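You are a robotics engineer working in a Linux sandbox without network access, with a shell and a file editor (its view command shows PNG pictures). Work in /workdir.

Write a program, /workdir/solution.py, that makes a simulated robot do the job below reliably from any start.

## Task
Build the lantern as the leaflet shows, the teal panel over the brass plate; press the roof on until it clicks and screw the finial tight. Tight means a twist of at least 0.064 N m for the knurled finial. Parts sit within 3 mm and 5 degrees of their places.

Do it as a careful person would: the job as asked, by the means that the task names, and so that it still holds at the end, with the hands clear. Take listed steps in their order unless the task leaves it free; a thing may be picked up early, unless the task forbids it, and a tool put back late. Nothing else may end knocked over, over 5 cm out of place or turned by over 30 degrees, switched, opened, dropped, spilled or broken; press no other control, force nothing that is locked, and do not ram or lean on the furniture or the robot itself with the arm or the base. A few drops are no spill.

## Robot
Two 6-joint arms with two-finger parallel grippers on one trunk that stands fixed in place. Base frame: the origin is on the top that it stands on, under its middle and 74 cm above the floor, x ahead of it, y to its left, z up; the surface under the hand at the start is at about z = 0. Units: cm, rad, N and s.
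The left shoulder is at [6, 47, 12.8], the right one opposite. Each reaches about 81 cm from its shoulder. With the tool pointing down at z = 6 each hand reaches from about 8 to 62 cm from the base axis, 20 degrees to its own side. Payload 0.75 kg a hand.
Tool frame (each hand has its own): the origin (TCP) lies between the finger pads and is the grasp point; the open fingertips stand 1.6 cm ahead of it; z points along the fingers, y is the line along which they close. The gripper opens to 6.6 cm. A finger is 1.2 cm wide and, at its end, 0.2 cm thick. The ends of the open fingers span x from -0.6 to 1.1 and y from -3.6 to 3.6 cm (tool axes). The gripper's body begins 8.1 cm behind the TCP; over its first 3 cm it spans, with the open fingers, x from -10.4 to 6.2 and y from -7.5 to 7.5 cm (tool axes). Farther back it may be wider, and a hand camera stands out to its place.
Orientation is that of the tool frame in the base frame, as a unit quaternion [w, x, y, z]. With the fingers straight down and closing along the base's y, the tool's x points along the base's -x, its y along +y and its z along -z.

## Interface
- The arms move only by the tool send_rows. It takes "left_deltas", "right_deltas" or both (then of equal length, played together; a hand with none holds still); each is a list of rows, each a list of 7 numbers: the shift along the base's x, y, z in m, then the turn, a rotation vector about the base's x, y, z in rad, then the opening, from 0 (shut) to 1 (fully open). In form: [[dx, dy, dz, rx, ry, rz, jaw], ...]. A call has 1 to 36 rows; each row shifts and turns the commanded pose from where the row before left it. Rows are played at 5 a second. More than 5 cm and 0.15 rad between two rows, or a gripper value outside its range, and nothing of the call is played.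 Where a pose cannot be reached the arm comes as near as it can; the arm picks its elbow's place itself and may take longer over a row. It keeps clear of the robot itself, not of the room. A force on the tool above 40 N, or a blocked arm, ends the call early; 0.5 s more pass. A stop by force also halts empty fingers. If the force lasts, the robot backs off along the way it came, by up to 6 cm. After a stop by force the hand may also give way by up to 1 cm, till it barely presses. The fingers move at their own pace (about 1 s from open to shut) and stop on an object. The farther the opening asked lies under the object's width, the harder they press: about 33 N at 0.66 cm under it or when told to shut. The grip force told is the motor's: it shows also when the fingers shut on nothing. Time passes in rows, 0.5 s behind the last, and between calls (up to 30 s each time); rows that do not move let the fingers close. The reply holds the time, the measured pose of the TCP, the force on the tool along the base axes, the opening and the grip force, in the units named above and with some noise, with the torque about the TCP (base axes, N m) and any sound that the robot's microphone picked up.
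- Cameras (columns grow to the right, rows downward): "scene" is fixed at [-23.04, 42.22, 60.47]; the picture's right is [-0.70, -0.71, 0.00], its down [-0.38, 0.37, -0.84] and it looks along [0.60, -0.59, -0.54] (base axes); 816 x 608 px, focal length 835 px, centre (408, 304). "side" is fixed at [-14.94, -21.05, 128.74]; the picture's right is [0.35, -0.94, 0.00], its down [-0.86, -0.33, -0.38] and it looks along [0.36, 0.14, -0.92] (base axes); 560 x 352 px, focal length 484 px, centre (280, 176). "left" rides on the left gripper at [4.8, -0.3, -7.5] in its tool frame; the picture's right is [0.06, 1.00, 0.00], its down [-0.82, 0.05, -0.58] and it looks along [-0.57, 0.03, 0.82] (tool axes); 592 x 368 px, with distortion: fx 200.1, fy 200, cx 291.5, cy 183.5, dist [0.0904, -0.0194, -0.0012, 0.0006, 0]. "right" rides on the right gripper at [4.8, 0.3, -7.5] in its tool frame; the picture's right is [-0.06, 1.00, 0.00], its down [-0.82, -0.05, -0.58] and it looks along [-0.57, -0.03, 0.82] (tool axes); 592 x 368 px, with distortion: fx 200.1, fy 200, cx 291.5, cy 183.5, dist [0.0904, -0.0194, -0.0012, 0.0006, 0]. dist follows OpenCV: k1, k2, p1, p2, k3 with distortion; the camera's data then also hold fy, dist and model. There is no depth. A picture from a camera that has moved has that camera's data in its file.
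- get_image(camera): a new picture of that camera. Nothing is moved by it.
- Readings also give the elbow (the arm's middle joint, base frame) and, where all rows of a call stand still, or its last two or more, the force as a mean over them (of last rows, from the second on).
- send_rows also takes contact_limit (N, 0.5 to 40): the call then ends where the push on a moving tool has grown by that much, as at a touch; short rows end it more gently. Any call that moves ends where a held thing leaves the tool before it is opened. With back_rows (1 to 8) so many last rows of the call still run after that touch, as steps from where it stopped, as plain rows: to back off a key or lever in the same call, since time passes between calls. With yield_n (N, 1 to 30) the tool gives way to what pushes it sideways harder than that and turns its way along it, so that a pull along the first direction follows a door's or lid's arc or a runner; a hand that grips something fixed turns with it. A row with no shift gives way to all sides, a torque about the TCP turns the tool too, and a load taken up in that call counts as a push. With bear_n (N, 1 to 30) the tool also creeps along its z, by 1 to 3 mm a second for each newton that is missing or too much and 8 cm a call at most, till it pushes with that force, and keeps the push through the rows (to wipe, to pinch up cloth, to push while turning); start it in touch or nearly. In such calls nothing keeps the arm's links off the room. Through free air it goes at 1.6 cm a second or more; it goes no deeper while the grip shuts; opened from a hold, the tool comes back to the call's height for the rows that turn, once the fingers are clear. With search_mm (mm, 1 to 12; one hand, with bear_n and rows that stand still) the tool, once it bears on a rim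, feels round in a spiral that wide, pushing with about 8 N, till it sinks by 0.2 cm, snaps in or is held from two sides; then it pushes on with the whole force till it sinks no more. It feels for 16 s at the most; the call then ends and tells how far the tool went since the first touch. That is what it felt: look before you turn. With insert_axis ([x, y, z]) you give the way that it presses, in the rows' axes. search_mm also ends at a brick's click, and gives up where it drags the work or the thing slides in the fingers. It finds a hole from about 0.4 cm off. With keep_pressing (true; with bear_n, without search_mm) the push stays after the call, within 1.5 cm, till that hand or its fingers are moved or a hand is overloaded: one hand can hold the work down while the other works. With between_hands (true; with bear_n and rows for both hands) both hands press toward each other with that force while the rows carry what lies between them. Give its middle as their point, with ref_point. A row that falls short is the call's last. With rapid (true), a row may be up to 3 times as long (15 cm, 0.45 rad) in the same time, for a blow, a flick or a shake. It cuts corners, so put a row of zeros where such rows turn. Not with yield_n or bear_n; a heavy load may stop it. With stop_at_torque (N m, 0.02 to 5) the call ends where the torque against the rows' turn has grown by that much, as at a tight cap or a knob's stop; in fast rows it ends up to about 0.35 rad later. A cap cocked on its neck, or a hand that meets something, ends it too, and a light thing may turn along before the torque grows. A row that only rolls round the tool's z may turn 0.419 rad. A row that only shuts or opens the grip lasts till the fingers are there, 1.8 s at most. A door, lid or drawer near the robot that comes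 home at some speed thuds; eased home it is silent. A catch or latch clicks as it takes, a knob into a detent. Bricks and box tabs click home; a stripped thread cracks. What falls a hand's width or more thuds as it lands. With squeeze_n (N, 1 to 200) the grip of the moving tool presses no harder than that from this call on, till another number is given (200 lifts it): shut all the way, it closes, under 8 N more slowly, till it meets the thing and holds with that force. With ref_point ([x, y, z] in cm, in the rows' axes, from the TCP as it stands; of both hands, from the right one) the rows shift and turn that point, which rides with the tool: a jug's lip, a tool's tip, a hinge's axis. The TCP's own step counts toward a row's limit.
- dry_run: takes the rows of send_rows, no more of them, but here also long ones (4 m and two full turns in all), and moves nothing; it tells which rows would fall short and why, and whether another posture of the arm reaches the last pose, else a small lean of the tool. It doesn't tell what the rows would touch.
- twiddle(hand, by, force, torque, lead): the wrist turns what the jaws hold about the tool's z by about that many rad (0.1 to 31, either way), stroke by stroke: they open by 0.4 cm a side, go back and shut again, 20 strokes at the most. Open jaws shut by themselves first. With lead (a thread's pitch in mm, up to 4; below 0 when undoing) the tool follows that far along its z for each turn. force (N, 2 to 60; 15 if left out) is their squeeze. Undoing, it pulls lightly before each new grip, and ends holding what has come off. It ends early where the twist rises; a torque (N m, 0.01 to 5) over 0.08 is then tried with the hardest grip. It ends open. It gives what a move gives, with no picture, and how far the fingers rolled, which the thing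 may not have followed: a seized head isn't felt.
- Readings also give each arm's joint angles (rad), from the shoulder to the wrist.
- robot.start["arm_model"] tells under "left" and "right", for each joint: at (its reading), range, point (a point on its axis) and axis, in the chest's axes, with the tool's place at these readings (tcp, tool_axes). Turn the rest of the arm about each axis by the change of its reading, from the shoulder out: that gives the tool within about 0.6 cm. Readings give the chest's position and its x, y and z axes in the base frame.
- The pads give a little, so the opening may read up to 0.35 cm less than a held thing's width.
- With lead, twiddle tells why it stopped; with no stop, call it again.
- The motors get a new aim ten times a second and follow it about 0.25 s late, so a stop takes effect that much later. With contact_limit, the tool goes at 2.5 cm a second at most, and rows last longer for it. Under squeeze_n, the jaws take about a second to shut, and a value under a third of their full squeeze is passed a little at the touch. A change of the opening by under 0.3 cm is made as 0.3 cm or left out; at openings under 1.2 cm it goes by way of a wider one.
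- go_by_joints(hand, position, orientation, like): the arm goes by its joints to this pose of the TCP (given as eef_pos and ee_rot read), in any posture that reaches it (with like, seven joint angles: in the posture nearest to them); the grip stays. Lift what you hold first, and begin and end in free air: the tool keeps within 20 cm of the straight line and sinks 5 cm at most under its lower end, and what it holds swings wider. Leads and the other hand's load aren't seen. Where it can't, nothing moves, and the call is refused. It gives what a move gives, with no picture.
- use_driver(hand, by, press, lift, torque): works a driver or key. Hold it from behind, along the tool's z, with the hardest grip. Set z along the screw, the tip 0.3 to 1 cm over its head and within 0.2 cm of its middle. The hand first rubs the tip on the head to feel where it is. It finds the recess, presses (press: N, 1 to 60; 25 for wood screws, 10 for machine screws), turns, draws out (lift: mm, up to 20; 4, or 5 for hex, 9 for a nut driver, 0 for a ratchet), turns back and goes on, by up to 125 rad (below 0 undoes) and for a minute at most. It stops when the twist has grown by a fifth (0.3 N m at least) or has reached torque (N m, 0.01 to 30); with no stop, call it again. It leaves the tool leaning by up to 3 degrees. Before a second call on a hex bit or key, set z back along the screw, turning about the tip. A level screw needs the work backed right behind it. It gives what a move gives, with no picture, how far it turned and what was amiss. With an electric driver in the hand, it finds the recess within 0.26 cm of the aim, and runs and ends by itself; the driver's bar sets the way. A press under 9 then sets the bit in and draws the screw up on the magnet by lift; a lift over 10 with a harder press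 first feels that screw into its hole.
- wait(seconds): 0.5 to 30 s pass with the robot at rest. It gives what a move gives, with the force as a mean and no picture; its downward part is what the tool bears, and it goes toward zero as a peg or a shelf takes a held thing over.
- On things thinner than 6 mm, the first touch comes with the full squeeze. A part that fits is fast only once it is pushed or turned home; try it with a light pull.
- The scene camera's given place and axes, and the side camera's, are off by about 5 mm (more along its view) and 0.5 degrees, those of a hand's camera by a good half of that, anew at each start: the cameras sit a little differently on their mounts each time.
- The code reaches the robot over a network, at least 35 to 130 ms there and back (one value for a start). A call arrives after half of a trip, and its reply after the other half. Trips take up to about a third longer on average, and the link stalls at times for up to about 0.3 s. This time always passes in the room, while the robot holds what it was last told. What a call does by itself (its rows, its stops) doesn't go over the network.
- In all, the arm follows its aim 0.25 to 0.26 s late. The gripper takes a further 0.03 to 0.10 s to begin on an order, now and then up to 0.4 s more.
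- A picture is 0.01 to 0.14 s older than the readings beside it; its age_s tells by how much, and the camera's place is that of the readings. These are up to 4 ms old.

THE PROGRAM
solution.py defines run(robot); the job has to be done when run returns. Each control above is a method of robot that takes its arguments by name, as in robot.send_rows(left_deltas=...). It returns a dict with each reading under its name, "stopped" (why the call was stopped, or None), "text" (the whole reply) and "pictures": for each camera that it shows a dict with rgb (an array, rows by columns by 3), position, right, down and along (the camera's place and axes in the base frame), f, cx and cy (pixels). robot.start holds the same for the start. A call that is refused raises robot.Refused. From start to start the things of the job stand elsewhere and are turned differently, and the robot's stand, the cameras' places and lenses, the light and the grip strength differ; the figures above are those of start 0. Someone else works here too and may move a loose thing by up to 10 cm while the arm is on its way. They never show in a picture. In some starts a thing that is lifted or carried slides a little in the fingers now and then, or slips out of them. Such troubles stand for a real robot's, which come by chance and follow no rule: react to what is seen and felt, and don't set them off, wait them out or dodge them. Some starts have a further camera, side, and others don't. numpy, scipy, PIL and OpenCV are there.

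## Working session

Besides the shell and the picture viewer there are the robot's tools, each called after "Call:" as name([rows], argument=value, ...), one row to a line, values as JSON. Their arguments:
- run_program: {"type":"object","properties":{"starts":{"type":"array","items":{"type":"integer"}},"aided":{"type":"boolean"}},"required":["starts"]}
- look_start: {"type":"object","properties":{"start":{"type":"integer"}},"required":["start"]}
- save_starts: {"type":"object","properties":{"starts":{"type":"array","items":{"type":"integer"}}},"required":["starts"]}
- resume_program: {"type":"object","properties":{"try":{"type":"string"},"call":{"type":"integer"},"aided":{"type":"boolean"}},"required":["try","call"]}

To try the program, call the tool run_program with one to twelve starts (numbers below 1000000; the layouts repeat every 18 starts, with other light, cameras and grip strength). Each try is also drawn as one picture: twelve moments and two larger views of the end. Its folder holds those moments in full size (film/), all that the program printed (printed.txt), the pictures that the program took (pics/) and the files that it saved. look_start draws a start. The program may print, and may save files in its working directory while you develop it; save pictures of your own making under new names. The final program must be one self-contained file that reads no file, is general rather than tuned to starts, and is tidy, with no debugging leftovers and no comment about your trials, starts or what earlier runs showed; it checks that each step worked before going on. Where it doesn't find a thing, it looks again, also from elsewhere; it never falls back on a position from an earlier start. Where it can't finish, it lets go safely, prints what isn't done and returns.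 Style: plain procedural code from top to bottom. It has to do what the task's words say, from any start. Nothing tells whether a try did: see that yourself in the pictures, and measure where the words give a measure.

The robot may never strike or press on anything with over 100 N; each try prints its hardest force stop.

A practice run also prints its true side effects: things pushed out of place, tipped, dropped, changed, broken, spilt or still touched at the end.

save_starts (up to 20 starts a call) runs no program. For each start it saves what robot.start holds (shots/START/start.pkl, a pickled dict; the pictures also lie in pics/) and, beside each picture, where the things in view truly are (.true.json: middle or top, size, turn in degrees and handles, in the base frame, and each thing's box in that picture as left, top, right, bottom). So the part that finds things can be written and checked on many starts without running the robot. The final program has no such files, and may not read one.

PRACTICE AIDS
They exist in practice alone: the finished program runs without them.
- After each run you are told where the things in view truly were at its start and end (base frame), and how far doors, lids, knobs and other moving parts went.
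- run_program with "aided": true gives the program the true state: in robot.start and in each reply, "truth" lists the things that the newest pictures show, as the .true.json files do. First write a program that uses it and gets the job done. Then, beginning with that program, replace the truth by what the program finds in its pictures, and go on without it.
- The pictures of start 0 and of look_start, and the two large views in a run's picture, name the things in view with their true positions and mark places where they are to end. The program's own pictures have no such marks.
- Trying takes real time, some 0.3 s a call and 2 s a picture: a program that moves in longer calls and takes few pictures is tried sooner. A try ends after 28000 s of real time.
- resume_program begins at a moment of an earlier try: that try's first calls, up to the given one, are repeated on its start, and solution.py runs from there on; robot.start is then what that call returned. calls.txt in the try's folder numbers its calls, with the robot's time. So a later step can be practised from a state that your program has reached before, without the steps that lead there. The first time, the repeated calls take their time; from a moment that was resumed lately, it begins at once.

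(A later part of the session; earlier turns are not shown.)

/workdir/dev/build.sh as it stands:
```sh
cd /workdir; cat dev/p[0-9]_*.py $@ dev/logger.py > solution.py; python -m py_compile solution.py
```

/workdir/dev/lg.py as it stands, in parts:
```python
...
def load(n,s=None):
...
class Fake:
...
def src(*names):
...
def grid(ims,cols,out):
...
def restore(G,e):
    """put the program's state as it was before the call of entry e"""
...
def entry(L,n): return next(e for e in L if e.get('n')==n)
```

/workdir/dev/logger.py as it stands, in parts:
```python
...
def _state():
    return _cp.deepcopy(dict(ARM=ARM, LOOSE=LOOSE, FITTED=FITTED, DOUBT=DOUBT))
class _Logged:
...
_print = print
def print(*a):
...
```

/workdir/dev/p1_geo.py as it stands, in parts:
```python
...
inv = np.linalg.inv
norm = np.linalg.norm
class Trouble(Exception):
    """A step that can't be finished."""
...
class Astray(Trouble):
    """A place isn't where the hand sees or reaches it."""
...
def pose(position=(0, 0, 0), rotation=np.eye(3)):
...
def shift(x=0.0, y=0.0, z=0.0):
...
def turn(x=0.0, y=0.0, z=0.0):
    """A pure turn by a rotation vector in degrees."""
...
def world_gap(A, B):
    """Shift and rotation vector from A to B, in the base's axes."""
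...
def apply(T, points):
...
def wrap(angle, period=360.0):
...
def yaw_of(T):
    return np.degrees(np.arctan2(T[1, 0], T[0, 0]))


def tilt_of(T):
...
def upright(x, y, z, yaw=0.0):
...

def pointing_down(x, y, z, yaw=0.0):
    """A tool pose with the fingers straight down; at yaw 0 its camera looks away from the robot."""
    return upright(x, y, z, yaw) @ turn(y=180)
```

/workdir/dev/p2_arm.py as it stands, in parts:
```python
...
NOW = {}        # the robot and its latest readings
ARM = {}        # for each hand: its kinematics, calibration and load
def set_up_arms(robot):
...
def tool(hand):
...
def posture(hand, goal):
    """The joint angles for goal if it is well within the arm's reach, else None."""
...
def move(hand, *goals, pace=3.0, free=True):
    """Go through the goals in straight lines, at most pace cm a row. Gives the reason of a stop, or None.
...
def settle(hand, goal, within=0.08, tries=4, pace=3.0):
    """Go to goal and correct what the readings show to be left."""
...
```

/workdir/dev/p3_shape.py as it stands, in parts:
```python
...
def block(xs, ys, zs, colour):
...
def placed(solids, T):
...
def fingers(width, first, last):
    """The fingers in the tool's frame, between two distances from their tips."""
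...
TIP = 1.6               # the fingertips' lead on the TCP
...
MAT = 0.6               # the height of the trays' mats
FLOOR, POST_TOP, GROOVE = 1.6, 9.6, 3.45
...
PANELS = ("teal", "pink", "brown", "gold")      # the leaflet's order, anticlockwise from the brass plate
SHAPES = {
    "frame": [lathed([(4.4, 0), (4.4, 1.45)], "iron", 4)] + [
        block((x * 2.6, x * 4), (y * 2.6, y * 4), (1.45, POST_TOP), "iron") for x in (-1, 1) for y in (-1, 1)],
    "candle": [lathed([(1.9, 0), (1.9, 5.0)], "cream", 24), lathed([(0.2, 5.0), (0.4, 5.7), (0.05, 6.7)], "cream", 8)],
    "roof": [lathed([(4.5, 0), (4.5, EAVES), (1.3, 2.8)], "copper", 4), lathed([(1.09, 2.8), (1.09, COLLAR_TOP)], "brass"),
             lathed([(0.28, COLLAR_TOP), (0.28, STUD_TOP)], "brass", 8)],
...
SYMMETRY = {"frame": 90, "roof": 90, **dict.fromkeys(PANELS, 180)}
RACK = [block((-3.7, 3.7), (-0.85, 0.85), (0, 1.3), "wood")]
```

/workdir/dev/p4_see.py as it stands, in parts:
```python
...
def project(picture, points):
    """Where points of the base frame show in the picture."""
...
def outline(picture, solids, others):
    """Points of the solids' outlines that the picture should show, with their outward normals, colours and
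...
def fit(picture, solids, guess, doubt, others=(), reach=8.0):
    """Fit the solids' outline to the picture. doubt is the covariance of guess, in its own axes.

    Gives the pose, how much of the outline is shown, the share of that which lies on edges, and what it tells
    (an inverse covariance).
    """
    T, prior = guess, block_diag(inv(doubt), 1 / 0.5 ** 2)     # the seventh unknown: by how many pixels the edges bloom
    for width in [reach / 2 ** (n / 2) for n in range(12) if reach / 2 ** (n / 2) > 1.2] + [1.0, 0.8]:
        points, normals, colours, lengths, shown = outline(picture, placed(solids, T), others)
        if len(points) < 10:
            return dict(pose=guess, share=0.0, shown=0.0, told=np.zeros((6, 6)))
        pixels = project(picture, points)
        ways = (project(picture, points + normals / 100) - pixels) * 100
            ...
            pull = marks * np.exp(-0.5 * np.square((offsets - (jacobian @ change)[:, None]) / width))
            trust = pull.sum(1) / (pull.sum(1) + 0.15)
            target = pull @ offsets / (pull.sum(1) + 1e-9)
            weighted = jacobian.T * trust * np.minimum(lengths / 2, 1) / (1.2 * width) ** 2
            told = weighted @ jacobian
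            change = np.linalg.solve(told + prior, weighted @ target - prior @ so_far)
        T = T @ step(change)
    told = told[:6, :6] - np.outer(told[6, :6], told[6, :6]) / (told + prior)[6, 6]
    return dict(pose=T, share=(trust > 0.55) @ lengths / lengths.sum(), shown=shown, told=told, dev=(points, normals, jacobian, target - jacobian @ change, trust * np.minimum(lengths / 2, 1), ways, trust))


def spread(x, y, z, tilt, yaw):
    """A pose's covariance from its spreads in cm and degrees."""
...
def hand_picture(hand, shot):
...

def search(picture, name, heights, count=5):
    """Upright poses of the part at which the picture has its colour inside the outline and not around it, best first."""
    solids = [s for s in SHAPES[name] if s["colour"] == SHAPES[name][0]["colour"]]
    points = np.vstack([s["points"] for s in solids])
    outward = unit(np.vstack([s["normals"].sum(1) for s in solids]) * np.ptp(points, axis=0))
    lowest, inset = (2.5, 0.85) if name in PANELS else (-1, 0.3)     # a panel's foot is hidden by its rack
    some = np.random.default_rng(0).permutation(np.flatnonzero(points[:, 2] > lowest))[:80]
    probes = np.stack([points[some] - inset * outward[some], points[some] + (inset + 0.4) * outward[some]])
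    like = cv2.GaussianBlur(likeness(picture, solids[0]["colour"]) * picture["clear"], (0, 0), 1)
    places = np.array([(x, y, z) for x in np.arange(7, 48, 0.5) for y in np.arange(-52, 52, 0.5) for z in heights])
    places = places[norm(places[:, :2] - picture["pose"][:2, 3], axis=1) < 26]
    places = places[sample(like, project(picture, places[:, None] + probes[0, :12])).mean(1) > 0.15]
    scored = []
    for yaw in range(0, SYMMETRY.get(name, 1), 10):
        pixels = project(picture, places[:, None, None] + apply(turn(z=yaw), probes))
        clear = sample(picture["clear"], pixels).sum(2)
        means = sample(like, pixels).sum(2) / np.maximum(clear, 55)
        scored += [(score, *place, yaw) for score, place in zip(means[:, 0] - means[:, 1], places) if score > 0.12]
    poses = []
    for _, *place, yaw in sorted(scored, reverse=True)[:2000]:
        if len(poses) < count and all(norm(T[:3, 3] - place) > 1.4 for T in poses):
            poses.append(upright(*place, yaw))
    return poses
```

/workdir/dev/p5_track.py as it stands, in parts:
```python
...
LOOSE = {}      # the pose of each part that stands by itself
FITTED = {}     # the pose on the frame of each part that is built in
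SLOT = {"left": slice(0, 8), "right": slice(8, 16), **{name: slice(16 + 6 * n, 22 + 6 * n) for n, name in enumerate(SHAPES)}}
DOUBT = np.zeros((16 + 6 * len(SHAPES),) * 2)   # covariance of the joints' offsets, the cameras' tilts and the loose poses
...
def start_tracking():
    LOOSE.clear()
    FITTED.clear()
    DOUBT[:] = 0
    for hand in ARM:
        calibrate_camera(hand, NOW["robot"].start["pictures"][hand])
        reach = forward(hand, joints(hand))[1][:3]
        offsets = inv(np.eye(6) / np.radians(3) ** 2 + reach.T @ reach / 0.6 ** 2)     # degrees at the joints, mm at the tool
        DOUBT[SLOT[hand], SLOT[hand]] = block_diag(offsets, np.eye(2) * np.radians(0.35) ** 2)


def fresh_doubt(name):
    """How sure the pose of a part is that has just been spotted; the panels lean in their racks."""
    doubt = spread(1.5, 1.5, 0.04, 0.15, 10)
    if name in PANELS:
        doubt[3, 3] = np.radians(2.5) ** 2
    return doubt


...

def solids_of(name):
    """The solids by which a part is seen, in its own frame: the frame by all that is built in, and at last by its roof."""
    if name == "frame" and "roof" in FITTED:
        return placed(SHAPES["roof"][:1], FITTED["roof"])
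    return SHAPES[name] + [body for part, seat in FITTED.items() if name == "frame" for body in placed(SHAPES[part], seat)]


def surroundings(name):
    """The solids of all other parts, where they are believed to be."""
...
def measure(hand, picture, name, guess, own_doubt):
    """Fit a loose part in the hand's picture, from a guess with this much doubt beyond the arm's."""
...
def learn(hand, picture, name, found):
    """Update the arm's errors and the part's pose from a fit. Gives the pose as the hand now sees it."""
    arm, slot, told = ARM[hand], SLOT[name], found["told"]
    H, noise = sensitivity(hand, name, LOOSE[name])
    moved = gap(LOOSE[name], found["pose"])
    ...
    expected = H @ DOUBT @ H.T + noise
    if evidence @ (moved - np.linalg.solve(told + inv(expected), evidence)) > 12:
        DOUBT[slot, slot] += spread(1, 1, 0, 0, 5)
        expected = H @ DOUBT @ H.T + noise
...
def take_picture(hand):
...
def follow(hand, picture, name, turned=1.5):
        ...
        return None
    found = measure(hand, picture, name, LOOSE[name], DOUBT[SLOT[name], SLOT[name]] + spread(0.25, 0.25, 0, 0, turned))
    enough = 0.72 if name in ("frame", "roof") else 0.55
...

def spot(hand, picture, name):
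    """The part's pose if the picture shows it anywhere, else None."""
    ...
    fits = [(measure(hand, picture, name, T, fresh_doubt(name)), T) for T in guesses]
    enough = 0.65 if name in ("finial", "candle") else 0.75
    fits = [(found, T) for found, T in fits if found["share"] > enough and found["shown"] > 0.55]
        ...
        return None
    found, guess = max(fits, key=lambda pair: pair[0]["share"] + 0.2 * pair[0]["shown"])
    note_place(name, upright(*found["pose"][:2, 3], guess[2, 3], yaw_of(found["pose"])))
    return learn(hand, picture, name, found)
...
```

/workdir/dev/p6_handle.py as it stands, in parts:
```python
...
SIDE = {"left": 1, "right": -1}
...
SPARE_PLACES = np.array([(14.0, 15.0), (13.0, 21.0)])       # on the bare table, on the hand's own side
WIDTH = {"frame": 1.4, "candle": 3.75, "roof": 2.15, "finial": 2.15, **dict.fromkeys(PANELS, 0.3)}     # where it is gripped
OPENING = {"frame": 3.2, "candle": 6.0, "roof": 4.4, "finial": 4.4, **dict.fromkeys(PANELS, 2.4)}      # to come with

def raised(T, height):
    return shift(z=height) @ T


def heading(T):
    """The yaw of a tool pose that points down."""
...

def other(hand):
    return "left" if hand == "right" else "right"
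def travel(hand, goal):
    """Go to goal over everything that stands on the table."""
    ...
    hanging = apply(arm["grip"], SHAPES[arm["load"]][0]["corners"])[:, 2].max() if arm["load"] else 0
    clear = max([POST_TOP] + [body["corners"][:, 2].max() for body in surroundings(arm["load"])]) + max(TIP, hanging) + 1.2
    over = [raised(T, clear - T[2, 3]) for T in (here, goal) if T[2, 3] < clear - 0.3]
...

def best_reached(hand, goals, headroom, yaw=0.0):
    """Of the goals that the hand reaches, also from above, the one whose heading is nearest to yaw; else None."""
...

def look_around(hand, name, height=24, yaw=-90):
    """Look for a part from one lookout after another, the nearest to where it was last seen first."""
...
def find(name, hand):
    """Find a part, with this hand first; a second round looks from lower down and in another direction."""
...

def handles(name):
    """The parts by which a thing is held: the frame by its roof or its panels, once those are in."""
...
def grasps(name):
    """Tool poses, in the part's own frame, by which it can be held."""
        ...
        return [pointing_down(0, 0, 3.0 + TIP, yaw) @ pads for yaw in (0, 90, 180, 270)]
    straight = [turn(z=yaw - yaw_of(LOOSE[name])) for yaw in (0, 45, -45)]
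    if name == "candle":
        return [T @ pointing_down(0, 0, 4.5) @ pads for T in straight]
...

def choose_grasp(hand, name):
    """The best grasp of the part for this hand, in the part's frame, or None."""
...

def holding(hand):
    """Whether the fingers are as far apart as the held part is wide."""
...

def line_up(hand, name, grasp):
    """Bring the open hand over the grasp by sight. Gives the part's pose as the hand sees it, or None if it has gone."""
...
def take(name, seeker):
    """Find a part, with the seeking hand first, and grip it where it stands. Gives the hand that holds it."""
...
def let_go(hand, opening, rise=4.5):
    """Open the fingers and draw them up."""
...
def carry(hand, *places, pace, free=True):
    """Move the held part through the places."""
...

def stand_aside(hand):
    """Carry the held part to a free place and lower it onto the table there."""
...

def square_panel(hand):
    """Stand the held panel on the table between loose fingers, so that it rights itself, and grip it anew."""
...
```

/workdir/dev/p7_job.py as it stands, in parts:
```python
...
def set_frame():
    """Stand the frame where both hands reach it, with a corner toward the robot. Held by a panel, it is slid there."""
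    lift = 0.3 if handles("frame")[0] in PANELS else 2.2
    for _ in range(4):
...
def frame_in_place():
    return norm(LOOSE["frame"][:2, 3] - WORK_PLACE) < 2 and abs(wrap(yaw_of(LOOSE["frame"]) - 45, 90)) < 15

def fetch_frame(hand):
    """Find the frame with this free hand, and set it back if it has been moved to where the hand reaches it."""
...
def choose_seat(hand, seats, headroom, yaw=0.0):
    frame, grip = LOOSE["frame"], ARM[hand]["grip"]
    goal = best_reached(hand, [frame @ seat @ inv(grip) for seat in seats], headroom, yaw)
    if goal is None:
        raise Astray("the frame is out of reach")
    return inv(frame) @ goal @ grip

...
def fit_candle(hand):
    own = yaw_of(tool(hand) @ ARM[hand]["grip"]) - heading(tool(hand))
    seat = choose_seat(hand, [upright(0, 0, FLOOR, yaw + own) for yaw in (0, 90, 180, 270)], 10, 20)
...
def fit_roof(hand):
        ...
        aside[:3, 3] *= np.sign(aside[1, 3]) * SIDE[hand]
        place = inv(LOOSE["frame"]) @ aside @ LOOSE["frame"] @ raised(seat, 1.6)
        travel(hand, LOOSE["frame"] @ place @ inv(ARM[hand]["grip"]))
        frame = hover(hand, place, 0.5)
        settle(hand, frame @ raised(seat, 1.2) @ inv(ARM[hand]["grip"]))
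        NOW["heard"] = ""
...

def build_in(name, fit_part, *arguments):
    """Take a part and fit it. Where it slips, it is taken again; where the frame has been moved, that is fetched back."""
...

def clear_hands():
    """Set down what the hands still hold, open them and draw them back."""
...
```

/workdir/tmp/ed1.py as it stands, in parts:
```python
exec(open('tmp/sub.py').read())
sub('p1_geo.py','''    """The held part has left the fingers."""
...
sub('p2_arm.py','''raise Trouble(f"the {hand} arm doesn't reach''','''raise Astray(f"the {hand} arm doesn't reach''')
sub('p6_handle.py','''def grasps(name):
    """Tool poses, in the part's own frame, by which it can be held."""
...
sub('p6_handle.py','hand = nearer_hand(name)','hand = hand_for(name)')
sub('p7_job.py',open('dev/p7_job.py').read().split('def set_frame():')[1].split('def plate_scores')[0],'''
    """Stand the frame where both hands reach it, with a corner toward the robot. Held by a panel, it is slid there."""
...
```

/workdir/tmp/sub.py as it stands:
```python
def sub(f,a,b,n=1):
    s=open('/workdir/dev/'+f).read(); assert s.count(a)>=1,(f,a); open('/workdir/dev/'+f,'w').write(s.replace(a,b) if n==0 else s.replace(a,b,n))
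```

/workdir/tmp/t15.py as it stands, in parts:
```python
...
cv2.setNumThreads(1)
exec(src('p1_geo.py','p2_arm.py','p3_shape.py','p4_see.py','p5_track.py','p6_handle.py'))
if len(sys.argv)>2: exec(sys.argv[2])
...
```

```bash
cd /workdir && python - <<'EOF'
import sys; sys.path.insert(0,'dev')
from lg import *
L=load(33,'74'); e=entry(L,65)
R=np.array(e['args']['left_deltas']); print((np.array([38.31,19.29,9.47])+100*R[:,:3].cumsum(0)).round(1).tolist())
print(e['state']['ARM']['left']['grip'].round(2), np.degrees(e['state']['ARM']['left']['offset']), np.degrees(entry(L,52)['state']['ARM']['right']['offset']))
open('tmp/e3.py','w').write('''
def truth(*keys):
    r=NOW['robot'].get_image(camera='scene')
    for t in r.get('truth',[]):
        if any(k in t['name'] for k in keys): _print(t['name'],t['centre'],t.get('yaw'),t.get('tilt'),t.get('foot_top_z'))
def exp(robot):
    R=%r
    R[0][2]+=0.008
    r=robot.send_rows(left_deltas=R); _print(r['left_eef_pos'])
    truth('frame','teal')
'''%R.tolist())
EOF
python dev/resume.py 33 74 64 tmp/e3.py
```

```text
[[38.5, 19.2, 10.4], [38.3, 19.3, 14.4], [38.2, 19.4, 18.4], [36.9, 18.8, 17.9], [35.9, 18.0, 17.9], [34.9, 17.3, 17.9], [33.8, 16.6, 17.9], [32.7, 15.9, 17.9], [31.7, 15.2, 17.9], [30.7, 14.4, 17.9], [29.6, 13.7, 17.9], [28.9, 12.5, 17.0], [27.9, 11.7, 17.0], [26.8, 11.0, 17.0], [25.8, 10.2, 17.0], [24.7, 9.5, 17.0], [23.7, 8.7, 17.0], [22.6, 8.0, 17.0], [21.6, 7.3, 17.0], [20.5, 6.5, 17.1], [19.5, 5.8, 17.1], [18.4, 5.0, 17.1], [17.4, 4.3, 17.1], [16.4, 3.5, 17.1], [15.3, 2.8, 17.1], [14.3, 2.1, 17.2], [13.2, 1.3, 17.2], [13.2, 1.3, 17.2], [13.2, 1.5, 17.8]]
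[[ 1.   -0.    0.    0.29]
 [-0.   -1.   -0.   -0.  ]
 [ 0.   -0.   -1.    6.5 ]
 [ 0.    0.    0.    1.  ]] [-0.95  0.37 -0.29  1.09  1.08 -2.44] [ 0.82  0.14 -0.25 -1.42 -0.18 -0.77]
```

Call:
resume_program(try="033_start74", call=64, aided=true)

```text
start 74: the program ran to its end; ended at 103 s after 2 calls; force stops 0; side effects: lan teal is still touched; picture: runs/035_start74/film.png
truly, at the start (base frame, cm): lantern frame middle [28.4, -5.2, 4.8], turned -155.0 degrees; teal lantern panel middle [38.3, 19.7, 4.5], turned -90.0 degrees; pink lantern panel middle [28.0, 19.7, 4.5], turned -90.0 degrees; brown lantern panel middle [43.0, 19.8, 4.5], turned -90.0 degrees; gold lantern panel middle [33.0, 19.7, 4.5], turned -90.0 degrees; battery candle middle [28.2, -29.1, 3.9], turned -85.0 degrees; lantern roof middle [38.8, -35.1, 3.2], turned -85.0 degrees; knurled finial middle [28.6, -38.1, 2.1], turned -85.0 degrees; panel tray middle [35.6, 19.7, 0.9], turned -90.0 degrees; lantern tray middle [34.3, -34.6, 0.6], turned -85.0 degrees; fretwork lantern leaflet middle [59.6, -10.2, 13.3], turned -90.0 degrees; pink t-shirt middle [31.5, 45.7, 2.2], its own corners (two of the hem, then the upper outer ends) [[33.8, 40.6, 0.3], [30.9, 46.1, 0.2], [37.7, 48.9, 0.1], [20.0, 41.3, 0.2]], the middle of its top edge [28.0, 50.2, 0.2], 22% lying open
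truly, at the end (base frame, cm): lantern frame middle [16.6, -0.2, 4.8], turned -134.0 degrees; teal lantern panel middle [13.8, 2.0, 15.7], turned 46.0 degrees; pink lantern panel middle [28.0, 19.7, 4.5], turned -90.0 degrees; brown lantern panel middle [43.0, 19.8, 4.5], turned -90.0 degrees; gold lantern panel middle [33.0, 19.7, 4.5], turned -90.0 degrees; battery candle middle [16.6, -0.3, 5.0], turned -38.0 degrees; lantern roof middle [38.8, -35.1, 3.2], turned -85.0 degrees; knurled finial middle [28.6, -38.1, 2.1], turned -85.0 degrees; lantern tray middle [34.3, -34.6, 0.6], turned -85.0 degrees; panel tray middle [35.6, 19.7, 0.9], turned -90.0 degrees; fretwork lantern leaflet middle [59.6, -10.2, 13.3], turned -90.0 degrees
[13.48, 1.48, 18.65]
lantern frame [16.6, -0.2, 4.8] -134.0 0 [0.0, 9.6]
teal lantern panel [13.8, 2.0, 15.7] 46.0 9 [11.4, 20.1]
real 3 s, cpu 1 s
```

```bash
cd /workdir
cat > tmp/t20.py <<'EOF'
import sys; sys.path.insert(0,'dev')
from lg import *
G={}; exec(src('p1_geo.py','p2_arm.py'),G); globals().update(G)
L=load(33,'74'); set_up_arms(Fake(L[0]['r']))
for z in (10,14,17,18,19,20,22,24):
    out=[]
    for off in (0,1,-1):
        ARM['left']['offset']=np.radians([0,2,-2,0,2,0])*off
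        out.append(max(d for d in np.arange(40,62,0.25) if posture('left',pointing_down(6+d*0.25,47-d*0.968,z,-45)) is not None))
    print(z,out)
print(ARM['left']['points'],ARM['left']['axes'],ARM['left']['tool'],ARM['left']['at'])
EOF
python tmp/t20.py
```

```text
10 [np.float64(58.0), np.float64(58.0), np.float64(58.0)]
14 [np.float64(56.5), np.float64(56.5), np.float64(56.5)]
17 [np.float64(55.25), np.float64(55.25), np.float64(55.25)]
18 [np.float64(55.0), np.float64(55.0), np.float64(55.0)]
19 [np.float64(54.5), np.float64(54.5), np.float64(54.5)]
20 [np.float64(54.0), np.float64(54.0), np.float64(54.0)]
22 [np.float64(53.0), np.float64(53.0), np.float64(53.0)]
24 [np.float64(51.75), np.float64(51.75), np.float64(51.75)]
[[ 6.01 47.    8.02]
 [ 6.01 47.   12.82]
 [14.62 36.12 40.08]
 [26.97 20.52 42.07]
 [33.15 12.72 43.07]
 [33.04 12.82 32.59]] [[ 0.    0.   -1.  ]
 [ 0.78  0.62  0.  ]
 [ 0.78  0.62  0.  ]
 [-0.62  0.78 -0.1 ]
 [ 0.78  0.62 -0.  ]
 [ 0.01 -0.01  1.  ]] [[-1.    0.   -0.01 32.95]
 [ 0.    1.    0.01 12.91]
 [ 0.01  0.01 -1.   23.09]
 [ 0.    0.    0.    1.  ]] [0.9  0.27 1.2  0.   1.68 0.9 ]
```

```bash
cd /workdir && cat > tmp/ed2.py <<'EOF'
exec(open('tmp/sub.py').read())
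sub('p6_handle.py','max(TIP, hanging) + 1.2','max(TIP, hanging) + 2.7')
sub('p7_job.py','in PANELS else 2.2','in PANELS else 2.8')
sub('p7_job.py','WORK_PLACE) < 2 and','WORK_PLACE) < 1.3 and')
sub('p7_job.py','raised(seat, 1.6)\n','raised(seat, 2.2)\n')
sub('p7_job.py','''        settle(hand, frame @ raised(seat, 1.2) @ inv''','''        carry(hand, frame @ raised(seat, 2.2), pace=2.0)
        settle(hand, frame @ raised(seat, 1.2) @ inv''')
EOF
python tmp/ed2.py
cat > tmp/e3.py <<'EOF'
def truth(*keys):
    r=NOW['robot'].get_image(camera='scene')
    for t in r.get('truth',[]):
        if any(k in t['name'] for k in keys): _print(t)
def exp(robot):
    NOW['heard']=''
    hand='right'; ARM[hand]['load']=None; ARM[hand]['opening']=6.6
    truth('finial')
    for p in ((33,-24,24,90),(28,-33,19,50),(28,-35,14,90),(24,-29,12,0),(29,-25,10,-90),(28,-30,8,45),(32,-29,10,170)):
        travel(hand,pointing_down(*p)); take_picture(hand)
EOF
python dev/resume.py 33 48 197 tmp/e3.py
```

```text
(no output)
```

Call:
resume_program(try="033_start48", call=197, aided=true)

```text
start 48: the program ran to its end; ended at 356 s after 15 calls; force stops 0; side effects: none; picture: runs/036_start48/film.png
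truly, at the start (base frame, cm): lantern frame middle [27.4, -4.4, 4.8], turned 71.0 degrees; teal lantern panel middle [36.5, 24.6, 4.5], turned -88.0 degrees; pink lantern panel middle [26.3, 24.3, 4.5], turned -88.0 degrees; brown lantern panel middle [41.2, 24.7, 4.5], turned -88.0 degrees; gold lantern panel middle [31.2, 24.4, 4.5], turned -88.0 degrees; battery candle middle [27.3, -23.4, 3.9], turned -90.0 degrees; lantern roof middle [37.3, -30.3, 3.2], turned -90.0 degrees; knurled finial middle [26.8, -32.4, 2.1], turned -90.0 degrees; panel tray middle [33.9, 24.5, 0.9], turned -88.0 degrees; lantern tray middle [32.8, -29.3, 0.6], turned -90.0 degrees; fretwork lantern leaflet middle [59.7, -0.1, 13.3], turned -89.0 degrees; pink t-shirt middle [31.5, 50.7, 2.2], its own corners (two of the hem, then the upper outer ends) [[33.8, 45.6, 0.3], [30.9, 51.1, 0.2], [37.7, 53.9, 0.1], [20.0, 46.3, 0.2]], the middle of its top edge [28.0, 55.2, 0.2], 22% lying open
truly, at the end (base frame, cm): lantern frame middle [16.4, -0.1, 4.8], turned 43.0 degrees; teal lantern panel middle [18.8, -2.5, 5.6], turned 43.0 degrees; pink lantern panel middle [18.9, 2.4, 5.6], turned -47.0 degrees; brown lantern panel middle [14.1, 2.5, 5.6], turned 43.0 degrees; gold lantern panel middle [13.9, -2.5, 5.6], turned -46.0 degrees; battery candle middle [16.4, 0.0, 5.0], turned -44.0 degrees; lantern roof middle [16.4, -0.1, 11.6], turned -46.0 degrees; knurled finial middle [26.3, -28.7, 1.5], turned 98.0 degrees; lantern tray middle [32.8, -29.3, 0.6], turned -90.0 degrees; panel tray middle [33.9, 24.5, 0.9], turned -88.0 degrees; pink t-shirt middle [31.5, 50.7, 2.2], its own corners (two of the hem, then the upper outer ends) [[33.8, 45.6, 0.3], [30.9, 51.1, 0.2], [37.7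, 53.9, 0.1], [20.0, 46.3, 0.2]], the middle of its top edge [28.0, 55.2, 0.2], 22% lying open; fretwork lantern leaflet middle [59.7, -0.1, 13.3], turned -89.0 degrees
{'name': 'knurled finial', 'centre': [26.3, -28.7, 1.5], 'size': [2.2, 2.2, 3.1], 'yaw': 98.0, 'tilt': 109, 'foot_top_z': [-0.3, 3.2]}
real 19 s, cpu 2 s
```

```bash
cd /workdir && cat > tmp/ed3.py <<'EOF'
exec(open('tmp/sub.py').read())
import re
def between(f,a,b,new):
    s=open('/workdir/dev/'+f).read(); i=s.index(a); j=s.index(b,i) if b else len(s); open('/workdir/dev/'+f,'w').write(s[:i]+new+s[j:])
sub('p1_geo.py','''    return np.degrees(np.arctan2(T[1, 0], T[0, 0]))''','''    """The turn about the vertical; a tilt about the pose's own y doesn't change it."""
    return np.degrees(np.arctan2(-T[0, 1], T[1, 1]))''')
sub('p1_geo.py','''def pointing_down(''','''def raised(T, height):
    return shift(z=height) @ T


def pointing_down(''')
between('p6_handle.py','def raised(','def other(','')
for f in ('p6_handle.py','p7_job.py'): sub(f,'heading(','yaw_of(',0)
sub('p3_shape.py','''RACK = [block((-3.7, 3.7), (-0.85, 0.85), (0, 1.3), "wood")]
''','''LYING = {"candle": 90, "finial": 109}           # the tilt at which a round part rests on its side
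RACK = [block((-3.7, 3.7), (-0.85, 0.85), (0, 1.3), "wood")]
GRIPPER_BODY = block((-10.4, 6.2), (-7.5, 7.5), (-20, -8.1), "black")


def resting(name, tilt):
    """The pose of a part that is tilted toward +x, with its middle over the origin and its lowest point at z = 0."""
    corners = apply(turn(y=tilt), np.vstack([body["corners"] for body in SHAPES[name]]))
    return shift(-corners[:, 0].mean(), 0, -corners[:, 2].min()) @ turn(y=tilt)
''')
sub('p4_see.py','''def search(picture, name, heights, count=5):
    """Upright poses of the part at which the picture has its colour inside the outline and not around it, best first."""
    solids = [s for s in SHAPES[name] if''','''def search(picture, name, rest, count=5):
    """Poses of the part, shifted and turned about the vertical from rest, at which the picture has its colour
    inside the outline and not around it; the best first."""
    solids = [s for s in placed(SHAPES[name], rest) if''')
sub('p4_see.py','np.array([(x, y, z) for x in np.arange(7, 48, 0.5) for y in np.arange(-52, 52, 0.5) for z in heights])','np.array([(x, y, 0) for x in np.arange(4, 50, 0.5) for y in np.arange(-52, 52, 0.5)])')
sub('p4_see.py','(2.5, 0.85) if name','(3.1, 0.85) if name')
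sub('p4_see.py','for yaw in range(0, SYMMETRY.get(name, 1), 10):','for yaw in range(0, 360, 20) if tilt_of(rest) else range(0, SYMMETRY.get(name, 1), 10):')
sub('p4_see.py','''            poses.append(upright(*place, yaw))
    return poses''','''            poses.append(upright(*place, yaw))
    return [T @ rest for T in poses]''')
sub('p5_track.py','''SLOT = {''','''FALLEN = set()  # the parts that have slipped from the fingers, and so may lie anyhow
SLOT = {''')
sub('p5_track.py','''    FITTED.clear()
''','''    FITTED.clear()
    FALLEN.clear()
''')
between('p5_track.py','def fresh_doubt(','def solids_of','''def level_spread(T, across, up, tilt, yaw):
    """The covariance of the pose T in its own axes, from its spreads along and about the base's."""
    R = block_diag(T[:3, :3], T[:3, :3])
    return R.T @ spread(across, across, up, tilt, yaw) @ R


def fresh_doubt(name, T):
    """How sure the pose of a part is that has just been spotted; the panels lean in their racks."""
    if name in FALLEN:
        return level_spread(T, 1.5, 0.8, 12, 10) if name == "roof" else level_spread(T, 1.5, 0.35, 3, 15)
    doubt = spread(1.5, 1.5, 0.04, 0.15, 10)
    if name in PANELS:
        doubt[3, 3] = np.radians(2.5) ** 2
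    return doubt


def note_place(name, T):
    LOOSE[name] = T
    DOUBT[SLOT[name]] = DOUBT[:, SLOT[name]] = 0
    DOUBT[SLOT[name], SLOT[name]] = fresh_doubt(name, T)


''')
sub('p5_track.py','DOUBT[slot, slot] += spread(1, 1, 0, 0, 5)','DOUBT[slot, slot] += level_spread(LOOSE[name], 1, 0, 0, 5)')
sub('p5_track.py','''    found = measure(hand, picture, name, LOOSE[name], DOUBT[SLOT[name], SLOT[name]] + spread(0.25, 0.25, 0, 0, turned))''','''    T = LOOSE[name]
    found = measure(hand, picture, name, T, DOUBT[SLOT[name], SLOT[name]] + level_spread(T, 0.25, 0, 0, turned))''')
between('p5_track.py','def spot(','    enough = 0.65','''def guesses_of(picture, name):
    """Where the part may be, going by the picture's colours."""
    if name == "frame":
        part, seat = ("roof", FITTED["roof"]) if "roof" in FITTED else (name, np.eye(4))
        guesses = [T @ inv(seat) for T in search(picture, part, shift(z=seat[2, 3]))]
        before = yaw_of(LOOSE.get(name, seat))      # it has four like sides: keep them as they were
        return [T @ turn(z=90 * round((before - yaw_of(T)) / 90)) for T in guesses]
    rests = [shift(z=MAT)]
    if name in FALLEN and name in LYING:
        rests = [raised(resting(name, tilt), MAT / 2) for tilt in (0, LYING[name])]
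    elif name in FALLEN and name == "roof":
        rests.append(shift(z=POST_TOP))
    return [T for rest in rests for T in search(picture, name, rest)]


def spot(hand, picture, name):
    """The part's pose if the picture shows it anywhere, else None."""
    fits = [(measure(hand, picture, name, T, fresh_doubt(name, T)), T) for T in guesses_of(picture, name)]
''')
sub('p5_track.py','''    note_place(name, upright(*found["pose"][:2, 3], guess[2, 3], yaw_of(found["pose"])))''','''    turned = yaw_of(found["pose"]) - yaw_of(guess)
    note_place(name, upright(*found["pose"][:2, 3], guess[2, 3], turned) @ pose(rotation=guess[:3, :3]))''')
EOF
python tmp/ed3.py; cat tmp/t15.py | head -50; ls tmp/*.pkl
```

```text
# recall / false sightings over the lookout set.  usage: t15.py names "python patch"
import sys; sys.path.insert(0,'/workdir/dev')
from lg import *
import time
cv2.setNumThreads(1)
exec(src('p1_geo.py','p2_arm.py','p3_shape.py','p4_see.py','p5_track.py','p6_handle.py'))
if len(sys.argv)>2: exec(sys.argv[2])
S,start=pickle.load(open('tmp/set.pkl','rb')); set_up_arms(Fake(start)); t0=time.time()
for name in sys.argv[1].split(','):
    hit,miss,false=0,[],[]
    for s in S:
        if name not in s['parts']: continue
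        restore(globals(),s); T=s['parts'][name]; P0=dict(lens=s['shot'],pose=tool(s['h'])@ARM[s['h']]['mount'])
        own=(s['h']=='left')==(name in PANELS)
        if not own and int(s['tag'].split(':')[1])%3: continue
        P=hand_picture(s['h'],dict(s['shot'],rgb=cv2.imdecode(s['shot']['rgb'],-1))); LOOSE.pop(name,None)
        others=[b for k,V in s['parts'].items() if k!=name for b in placed(SHAPES[k],V)]+(placed(RACK,T) if name in PANELS else [])
        shown=outline(P,placed(SHAPES[name],T),others)[4]
        inview=shown>0.6 and norm(T[:2,3]-P['pose'][:2,3])<24 and (name not in PANELS or abs((inv(T)@P['pose'])[1,3])>3.5)
        r=spot(s['h'],P,name)
        if r is None:
            if inview: miss.append(s['tag'][1:].replace('_start','/'))
        elif norm(r[:2,3]-T[:2,3])<2: hit+=1
        else: false.append(s['tag'][1:].replace('_start','/')+str(r[:2,3].round()))
    print(name,'hit',hit,'miss',len(miss),*miss[:12],'| false',len(false),*false[:6])
print('%.0f s'%(time.time()-t0))
tmp/C.pkl
tmp/D.pkl
tmp/H.pkl
tmp/O.pkl
tmp/V.pkl
tmp/set.pkl
tmp/t11.pkl
tmp/tones.pkl
```

```bash
cd /workdir && cat > tmp/t21.py <<'EOF'
import sys; sys.path.insert(0,'/workdir/dev')
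from lg import *
import time
exec(src('p1_geo.py','p2_arm.py','p3_shape.py','p4_see.py','p5_track.py'))
run,st,name,first=int(sys.argv[1]),sys.argv[2],sys.argv[3],int(sys.argv[4])
L=load(run,st); set_up_arms(Fake(load(33,'48')[0]['r'] if 'arm_model' not in L[0]['r'] else L[0]['r'])); FALLEN.add(name); ims=[]
for e in L:
    if e['kind']=='get_image' and e['c'] in ARM and e['n']>=first and len(ims)<12:
        restore(globals(),e); h=e['c']; ARM[h]['load']=None; LOOSE.pop(name,None); P=hand_picture(h,e['p']); t0=time.time()
        fits=[measure(h,P,name,T,fresh_doubt(name,T)) for T in guesses_of(P,name)]
        r=spot(h,P,name)
        print(e['n'],tool(h)[:3,3],[(round(f['share'],2).item() if f['share'] else 0,round(tilt_of(f['pose']))) for f in fits],None if r is None else (apply(r,(0,0,1.55 if name=='finial' else 2.6)),round(tilt_of(r)),round(yaw_of(r))),'%.1fs'%(time.time()-t0))
        im=e['p']['rgb'].copy()
        c=np.array([296,120])
        if r is not None:
            px=project(P,outline(P,placed(SHAPES[name],r),[])[0]); c=px.mean(0).astype(int)
            for p in px.round().astype(int): im[p[1],p[0]]=(0,255,0)
        k=80 if name=='roof' else 40
        ims.append(cv2.resize(cv2.getRectSubPix(im,(2*k,2*k),(float(c[0]),float(c[1]))),(200,200)))
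grid(ims,6,'tmp/a.png')
EOF
python tmp/t21.py 36 48 finial 0; cp tmp/a.png tmp/b.png; python tmp/t21.py 33 49 roof 164; python -c "
import cv2,numpy as np
cv2.imwrite('tmp/a.png',np.vstack([cv2.imread('tmp/b.png'),cv2.imread('tmp/a.png')]))"
```

```text
3 [ 32.94 -23.94  23.93] [(0.51, 1), (0.42, 1), (0.73, 2), (0.59, 108), (0.89, 109), (0.25, 109), (0.45, 109), (0.35, 108)] (array([ 26.65, -28.89,   1.29]), 109, 66) 1.5s
5 [ 28.11 -33.13  18.87] [(0.86, 1), (0.86, 1), (0.97, 110), (0.45, 108), (0.59, 111), (0.43, 109), (0.19, 109)] (array([ 26.65, -28.89,   1.17]), 110, 64) 1.4s
7 [ 27.97 -34.96  14.08] [(0.87, 5), (0.87, 5), (0.64, 3), (0.13, 0), (0.99, 110), (0.39, 109), (0.6, 109), (0.18, 109), (0.3, 109)] (array([ 26.59, -28.82,   1.17]), 110, 67) 1.4s
9 [ 24.02 -28.85  12.03] [(0.95, 3), (0.95, 3), (0.93, 108), (0.56, 113), (0.31, 110), (0.36, 108), (0.34, 109)] (array([ 26.48, -29.64,   1.77]), 3, 2) 1.5s
11 [ 29.07 -25.14  10.04] [(0.59, 2), (0.42, 1), (0.92, 109), (0.7, 115), (0.45, 109), (0.28, 109), (0.2, 109)] (array([ 26.64, -28.7 ,   1.53]), 109, 67) 1.6s
13 [ 27.93 -30.07   7.98] [(0.66, 4), (0.69, 3), (0.96, 108), (0.25, 109), (0.54, 117), (0.12, 108), (0.11, 109)] (array([ 26.55, -28.84,   1.25]), 108, 66) 1.1s
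15 [ 32.19 -28.93   9.92] [(0.46, 2), (0.26, 2), (0.46, 3), (1.0, 106), (0.49, 111), (0.38, 110), (1.0, 106), (0.13, 108)] (array([ 26.69, -28.78,   1.42]), 106, 67) 1.2s
164 [24.45 -8.   15.39] [(0.97, 8), (0.49, 3), (0.98, 8), (0.98, 8), (0.37, 2), (0.45, 6), (0.41, 11), (0.43, 17), (0.44, 17), (0.4, 8)] (array([22.4 , -8.13,  3.61]), 8, 31) 2.9s
168 [24.49 -7.92  9.46] [(0.99, 8), (0.97, 8), (0.39, 22), (0.48, 7), (0.46, 22), (0.09, 5), (0.67, 14), (0.08, 9), (0.09, 1), (0.02, 3)] (array([22.41, -8.09,  3.47]), 8, 31) 2.6s
170 [22.79 -8.18  7.9 ] [(0.92, 9), (0.92, 9), (0.38, 15), (0.38, 29), (0.36, 6), (0.1, 6), (0.22, 29), (0.03, 7), (0.28, 5), (0.04, 9)] (array([22.41, -8.09,  3.37]), 9, 31) 2.5s
172 [ 18.07 -12.    24.08] [(0.99, 9), (0.99, 9), (0.99, 9), (0.99, 9), (0.23, 9), (0.65, 21), (0.52, 23), (0.47, 35), (0.45, 35), (0.32, 45)] (array([22.37, -8.12,  3.2 ]), 9, 31) 3.3s
174 [22.66 -8.17  9.49] [(0.93, 8), (0.45, 20), (0.32, 5), (0.93, 8), (0.93, 8), (0.27, 12), (0.37, 21), (0.01, 0), (0.06, 2), (0.23, 34)] (array([22.38, -8.05,  3.43]), 8, 31) 2.7s
176 [22.86 -8.25  9.04] [(0.94, 8), (0.49, 11), (0.36, 3), (0.39, 34), (0.38, 3), (0.3, 30), (0.09, 21), (0.07, 6), (0.27, 38), (0.1, 7)] (array([22.4 , -8.05,  3.42]), 8, 31) 2.5s
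178 [ 18.03 -11.93  23.99] [(0.99, 9), (0.99, 9), (0.99, 9), (0.99, 9), (0.99, 9), (0.62, 19), (0.54, 23), (0.46, 35), (0.6, 20), (0.27, 41)] (array([22.31, -8.09,  3.15]), 9, 31) 3.3s
180 [22.82 -8.2   9.36] [(0.93, 8), (0.48, 17), (0.33, 3), (0.93, 8), (0.08, 17), (0.34, 20), (0.03, 17), (0.25, 11), (0.12, 2), (0.09, 13)] (array([22.4 , -8.08,  3.4 ]), 8, 31) 2.6s
182 [22.88 -8.12  9.1 ] [(0.93, 8), (0.49, 15), (0.31, 4), (0.09, 19), (0.93, 8), (0.16, 15), (0.03, 15), (0.62, 16), (0.25, 35), (0.08, 2)] (array([22.42, -8.04,  3.34]), 8, 31) 2.6s
184 [ 17.95 -12.12  24.02] [(1.0, 9), (1.0, 9), (1.0, 8), (1.0, 8), (1.0, 9), (0.64, 20), (0.52, 24), (0.47, 33), (0.59, 19), (0.32, 45)] (array([22.35, -7.96,  3.23]), 9, 31) 3.8s
186 [22.8  -7.9   9.29] [(0.91, 9), (0.91, 8), (0.09, 17), (0.91, 8), (0.33, 5), (0.54, 8), (0.54, 13), (0.07, 1), (0.27, 35), (0.1, 4)] (array([22.4 , -8.  ,  3.46]), 8, 31) 2.9s
188 [22.94 -8.01  9.12] [(0.92, 8), (0.68, 12), (0.07, 14), (0.31, 2), (0.37, 31), (0.27, 36), (0.53, 13), (0.06, 9), (0.41, 18), (0.03, 15)] (array([22.44, -7.99,  3.45]), 8, 31) 2.9s
```

View /workdir/tmp/a.png

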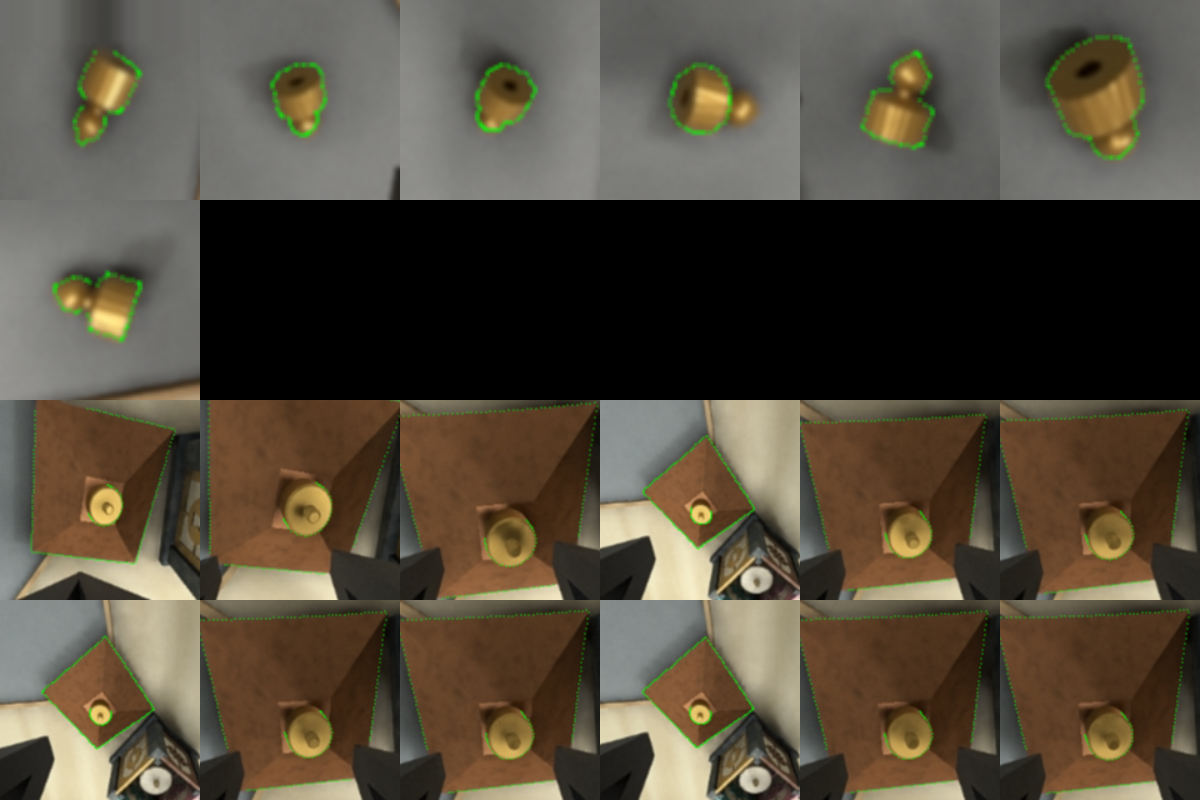

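```bash
cd /workdir && cat > tmp/ed4.py <<'EOF'
exec(open('tmp/sub.py').read())
def between(f,a,b,new):
    s=open('/workdir/dev/'+f).read(); i=s.index(a); j=s.index(b,i) if b else len(s); open('/workdir/dev/'+f,'w').write(s[:i]+new+s[j:])
sub('p4_see.py','shown=shown, told=told,','shown=shown, length=lengths.sum(), told=told,')
sub('p4_see.py','''    Gives the pose, how much of the outline is shown, the share of that which lies on edges, and what it tells
    (an inverse covariance).''','''    Gives the pose, how much of the outline is shown, its length in pixels, the share of that which lies on edges,
    and what it tells (an inverse covariance).''')
sub('p5_track.py','''pair[0]["share"] + 0.2 * pair[0]["shown"])''','''pair[0]["share"] + 0.3 * np.log(pair[0]["length"]))''')
between('p6_handle.py','def best_reached(','def look_around','''def reached(hand, goals, headroom):
    """The goals that the hand reaches, also from above."""
    return [T for T in goals if all(posture(hand, raised(T, up)) is not None for up in (0, headroom))]


def nearest_in_yaw(goals, yaw):
    return min(goals, key=lambda T: round(abs(wrap(yaw_of(T) - yaw))))


''')
sub('p6_handle.py','''    straight = [turn(z=yaw - yaw_of(LOOSE[name])) for yaw in (0, 45, -45)]
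''','''    if lying(name):         # across its axis, best with the hand leaning toward its top
        T = LOOSE[name]
        middle, beyond = (2.5, 1.0) if name == "candle" else (0.62, 0.7)
        return [inv(T) @ upright(*apply(T, (0, 0, middle)), yaw_of(T)) @ turn(y=lean) @ pointing_down(0, 0, TIP - beyond, yaw) @ pads
                for lean, yaw in ((LYING[name] - TIPPED - STEEPEST, 0), (0, 0), (-25, 0), (0, 180), (25, 180))]
    straight = [turn(z=yaw - yaw_of(LOOSE[name])) for yaw in (0, 45, -45, 90, -90)]
''')
sub('p6_handle.py','''def handles(name):''','''def lying(name):
    return tilt_of(LOOSE[name]) > 45


def handles(name):''')
sub('p6_handle.py','''WIDTH = {''','''TIPPED, STEEPEST = 26, 52       # degrees: a round part rocks upright from the one, and the hand may lean by the other
WIDTH = {''')
between('p6_handle.py','def choose_grasp(','def holding','''def crowding(name, goal):
    """How many points of other parts the open gripper would take in at this pose."""
    points = apply(inv(goal), np.vstack([body["points"] for body in surroundings(name)]))
    gripper = [GRIPPER_BODY] + fingers(OPENING[name], 0, 9.7)
    return sum(((points @ body["planes"][:, :3].T + body["planes"][:, 3]).max(1) < 0.4).sum() for body in gripper)


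def choose_grasp(hand, name):
    """The best grasp of the part for this hand, in the part's frame, or None."""
    T = LOOSE[name]
    goals = reached(hand, [T @ G for G in grasps(name)], 4)
    if not goals:
        return None
    costs = [norm(goal[:3, 3] - ARM[hand]["points"][0]) if name == "frame" else crowding(name, goal) for goal in goals]
    goals = [goal for goal, cost in zip(goals, costs) if cost < min(costs) + 1]
    return inv(T) @ nearest_in_yaw(goals, -90 * SIDE[hand] if name in PANELS else yaw_of(T) if lying(name) else 0)


''')
between('p6_handle.py','def stand_aside(','def square_panel','''def spare_place(hand):
    """The spare place on the hand's side that lies farthest from the loose parts."""
    return max(SPARE_PLACES * (1, SIDE[hand]), key=lambda place: min(norm(T[:2, 3] - place) for T in LOOSE.values()))


def stand_aside(hand):
    """Carry the held part to a free place and lower it onto the table there."""
    place = upright(*spare_place(hand), 0, yaw_of(tool(hand) @ ARM[hand]["grip"]) - yaw_of(tool(hand)) - 90 * SIDE[hand])
    travel(hand, raised(place, 2) @ inv(ARM[hand]["grip"]))
    carry(hand, raised(place, -0.3), pace=0.6, free=False)


def turn_upright(hand):
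    """Set down a part that was taken lying, tipped so far toward its foot that it rocks upright.

    Where the grasp doesn't allow that, it is laid down, to be taken better from a free place.
    """
    arm, name = ARM[hand], ARM[hand]["load"]
    place = upright(*spare_place(hand), 0, -40 * SIDE[hand])
    flat, tipped = (place @ resting(name, tilt) @ inv(arm["grip"]) for tilt in (LYING[name], TIPPED))
    goal = tipped if tilt_of(tipped @ turn(y=180)) < STEEPEST + 8 else flat
    travel(hand, raised(flat, 3))
    move(hand, raised(goal, 2.5))
    move(hand, goal, pace=0.6)
    print('  tipped', world_gap(goal, tool(hand)).round(2), tilt_of(goal @ turn(y=180)))
    take_picture(hand)
    let_go(hand, OPENING[name], 6)
    move(hand, raised(flat, 8))
    note_place(name, place)
    find(name, hand)


''')
sub('p7_job.py','''    goal = best_reached(hand, [frame @ seat @ inv(grip) for seat in seats], headroom, yaw)
    if goal is None:
        raise Astray("the frame is out of reach")
    return inv(frame) @ goal @ grip''','''    goals = reached(hand, [frame @ seat @ inv(grip) for seat in seats], headroom)
    if not goals:
        raise Astray("the frame is out of reach")
    return inv(frame) @ nearest_in_yaw(goals, yaw) @ grip''')
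between('p7_job.py','def build_in(','def clear_hands','''def pick_up(name):
    """Take a part and lift it; one that lies on its side is turned upright first. Gives the hand that holds it."""
    for _ in range(4):
        hand = take(name, "left" if name in PANELS else "right")
        standing = not lying(name)
        del LOOSE[name]
        move(hand, raised(tool(hand), 2.5), pace=0.8)
        if standing:
            return hand
        turn_upright(hand)
    raise Trouble(f"the {name} can't be turned upright")


def look_for_fallen(hand, name):
    """Find a part that has left the fingers, beginning under the hand."""
    FALLEN.add(name)
    note_place(name, tool(hand) @ ARM[hand]["grip"])
    let_go(hand, OPENING[name], 1)
    find(name, hand)


def build_in(name, fit_part, *arguments):
    """Take a part and fit it. Where it slips, it is taken again; where the frame has been moved, that is fetched back."""
    for _ in range(6):
        try:
            hand = holder_of(name)
            if hand:
                fetch_frame(other(hand))
            else:
                hand = pick_up(name)
            fit_part(hand, *arguments)
            return hand
        except Astray as trouble:
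            print(trouble)
        except Slipped as slip:
            print(slip)
            look_for_fallen(holder_of(name), name)
    raise Trouble(f"the {name} can't be brought to the frame")


''')
sub('p6_handle.py','''def line_up(''','''def holder_of(name):
    return next((hand for hand in ARM if ARM[hand]["load"] == name), None)


def line_up(''')
sub('logger.py','LOOSE=LOOSE, FITTED=FITTED, DOUBT','LOOSE=LOOSE, FITTED=FITTED, FALLEN=FALLEN, DOUBT')
EOF
python tmp/ed4.py; python tmp/t21.py 36 48 finial 0 | cut -c1-20,100-; python tmp/t15.py teal,pink,brown,gold,candle,roof,finial | cut -c1-200
cat > tmp/e4.py <<'EOF'
def exp(robot):
    NOW['heard']=''
    name=ARM['right']['load']
    look_for_fallen('right',name)
    if name=='roof': build_in('roof',fit_roof)
    else: build_in('finial',fit_finial)
    take_picture('right')
EOF
python dev/resume.py 33 48 197 tmp/e4.py
```

```text
3 [ 32.94 -23.94  230.45, 109), (0.35, 108)] (array([ 26.65, -28.89,   1.29]), 109, 66) 1.3s
5 [ 28.11 -33.13  18 (0.19, 109)] (array([ 26.65, -28.89,   1.17]), 110, 64) 1.3s
7 [ 27.97 -34.96  146, 109), (0.18, 109), (0.3, 109)] (array([ 26.59, -28.82,   1.17]), 110, 67) 1.3s
9 [ 24.02 -28.85  12 (0.34, 109)] (array([ 26.62, -28.84,   1.3 ]), 108, 65) 1.4s
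11 [ 29.07 -25.14  1 (0.2, 109)] (array([ 26.64, -28.7 ,   1.53]), 109, 67) 1.5s
13 [ 27.93 -30.07   , (0.11, 109)] (array([ 26.55, -28.84,   1.25]), 108, 66) 1.0s
15 [ 32.19 -28.93   1.0, 106), (0.13, 108)] (array([ 26.7 , -28.79,   1.43]), 106, 67) 1.2s
teal hit 18 miss 0 | false 0
pink hit 21 miss 0 | false 0
brown hit 19 miss 0 | false 1 32/43:135[ 37. -22.]
gold hit 16 miss 0 | false 0
candle hit 18 miss 0 | false 1 32/44:22[ 28. -18.]
roof hit 22 miss 6 32/36:19 32/36:171 32/36:175 32/46:19 32/46:168 32/46:172 | false 2 32/36:177[ 38. -35.] 32/46:174[ 36. -35.]
finial hit 20 miss 4 32/45:226 32/45:230 32/45:255 32/45:259 | false 24 29/11:23[ 38. -31.] 29/11:173[ 39. -31.] 29/11:179[ 39. -30.] 29/13:20[ 39. -20.] 29/13:187[ 39. -20.] 29/14:93[33. 12.]
95 s
```

```bash
cd /workdir && sed 's#^exec(src(\(.*\)))#exec("".join(open("/workdir/dev_bak_1030/"+n).read() for n in (\1)))#' tmp/t15.py > tmp/t15b.py && python tmp/t15b.py finial,candle,brown | cut -c1-160
```

```text
finial hit 25 miss 4 32/45:226 32/45:230 32/45:255 32/45:259 | false 19 29/11:23[ 38. -31.] 29/11:173[ 39. -31.] 29/13:20[ 39. -20.] 29/14:93[33. 12.] 29/14:188
candle hit 18 miss 0 | false 1 32/44:22[ 28. -18.]
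brown hit 19 miss 0 | false 1 32/43:135[ 37. -22.]
20 s
```

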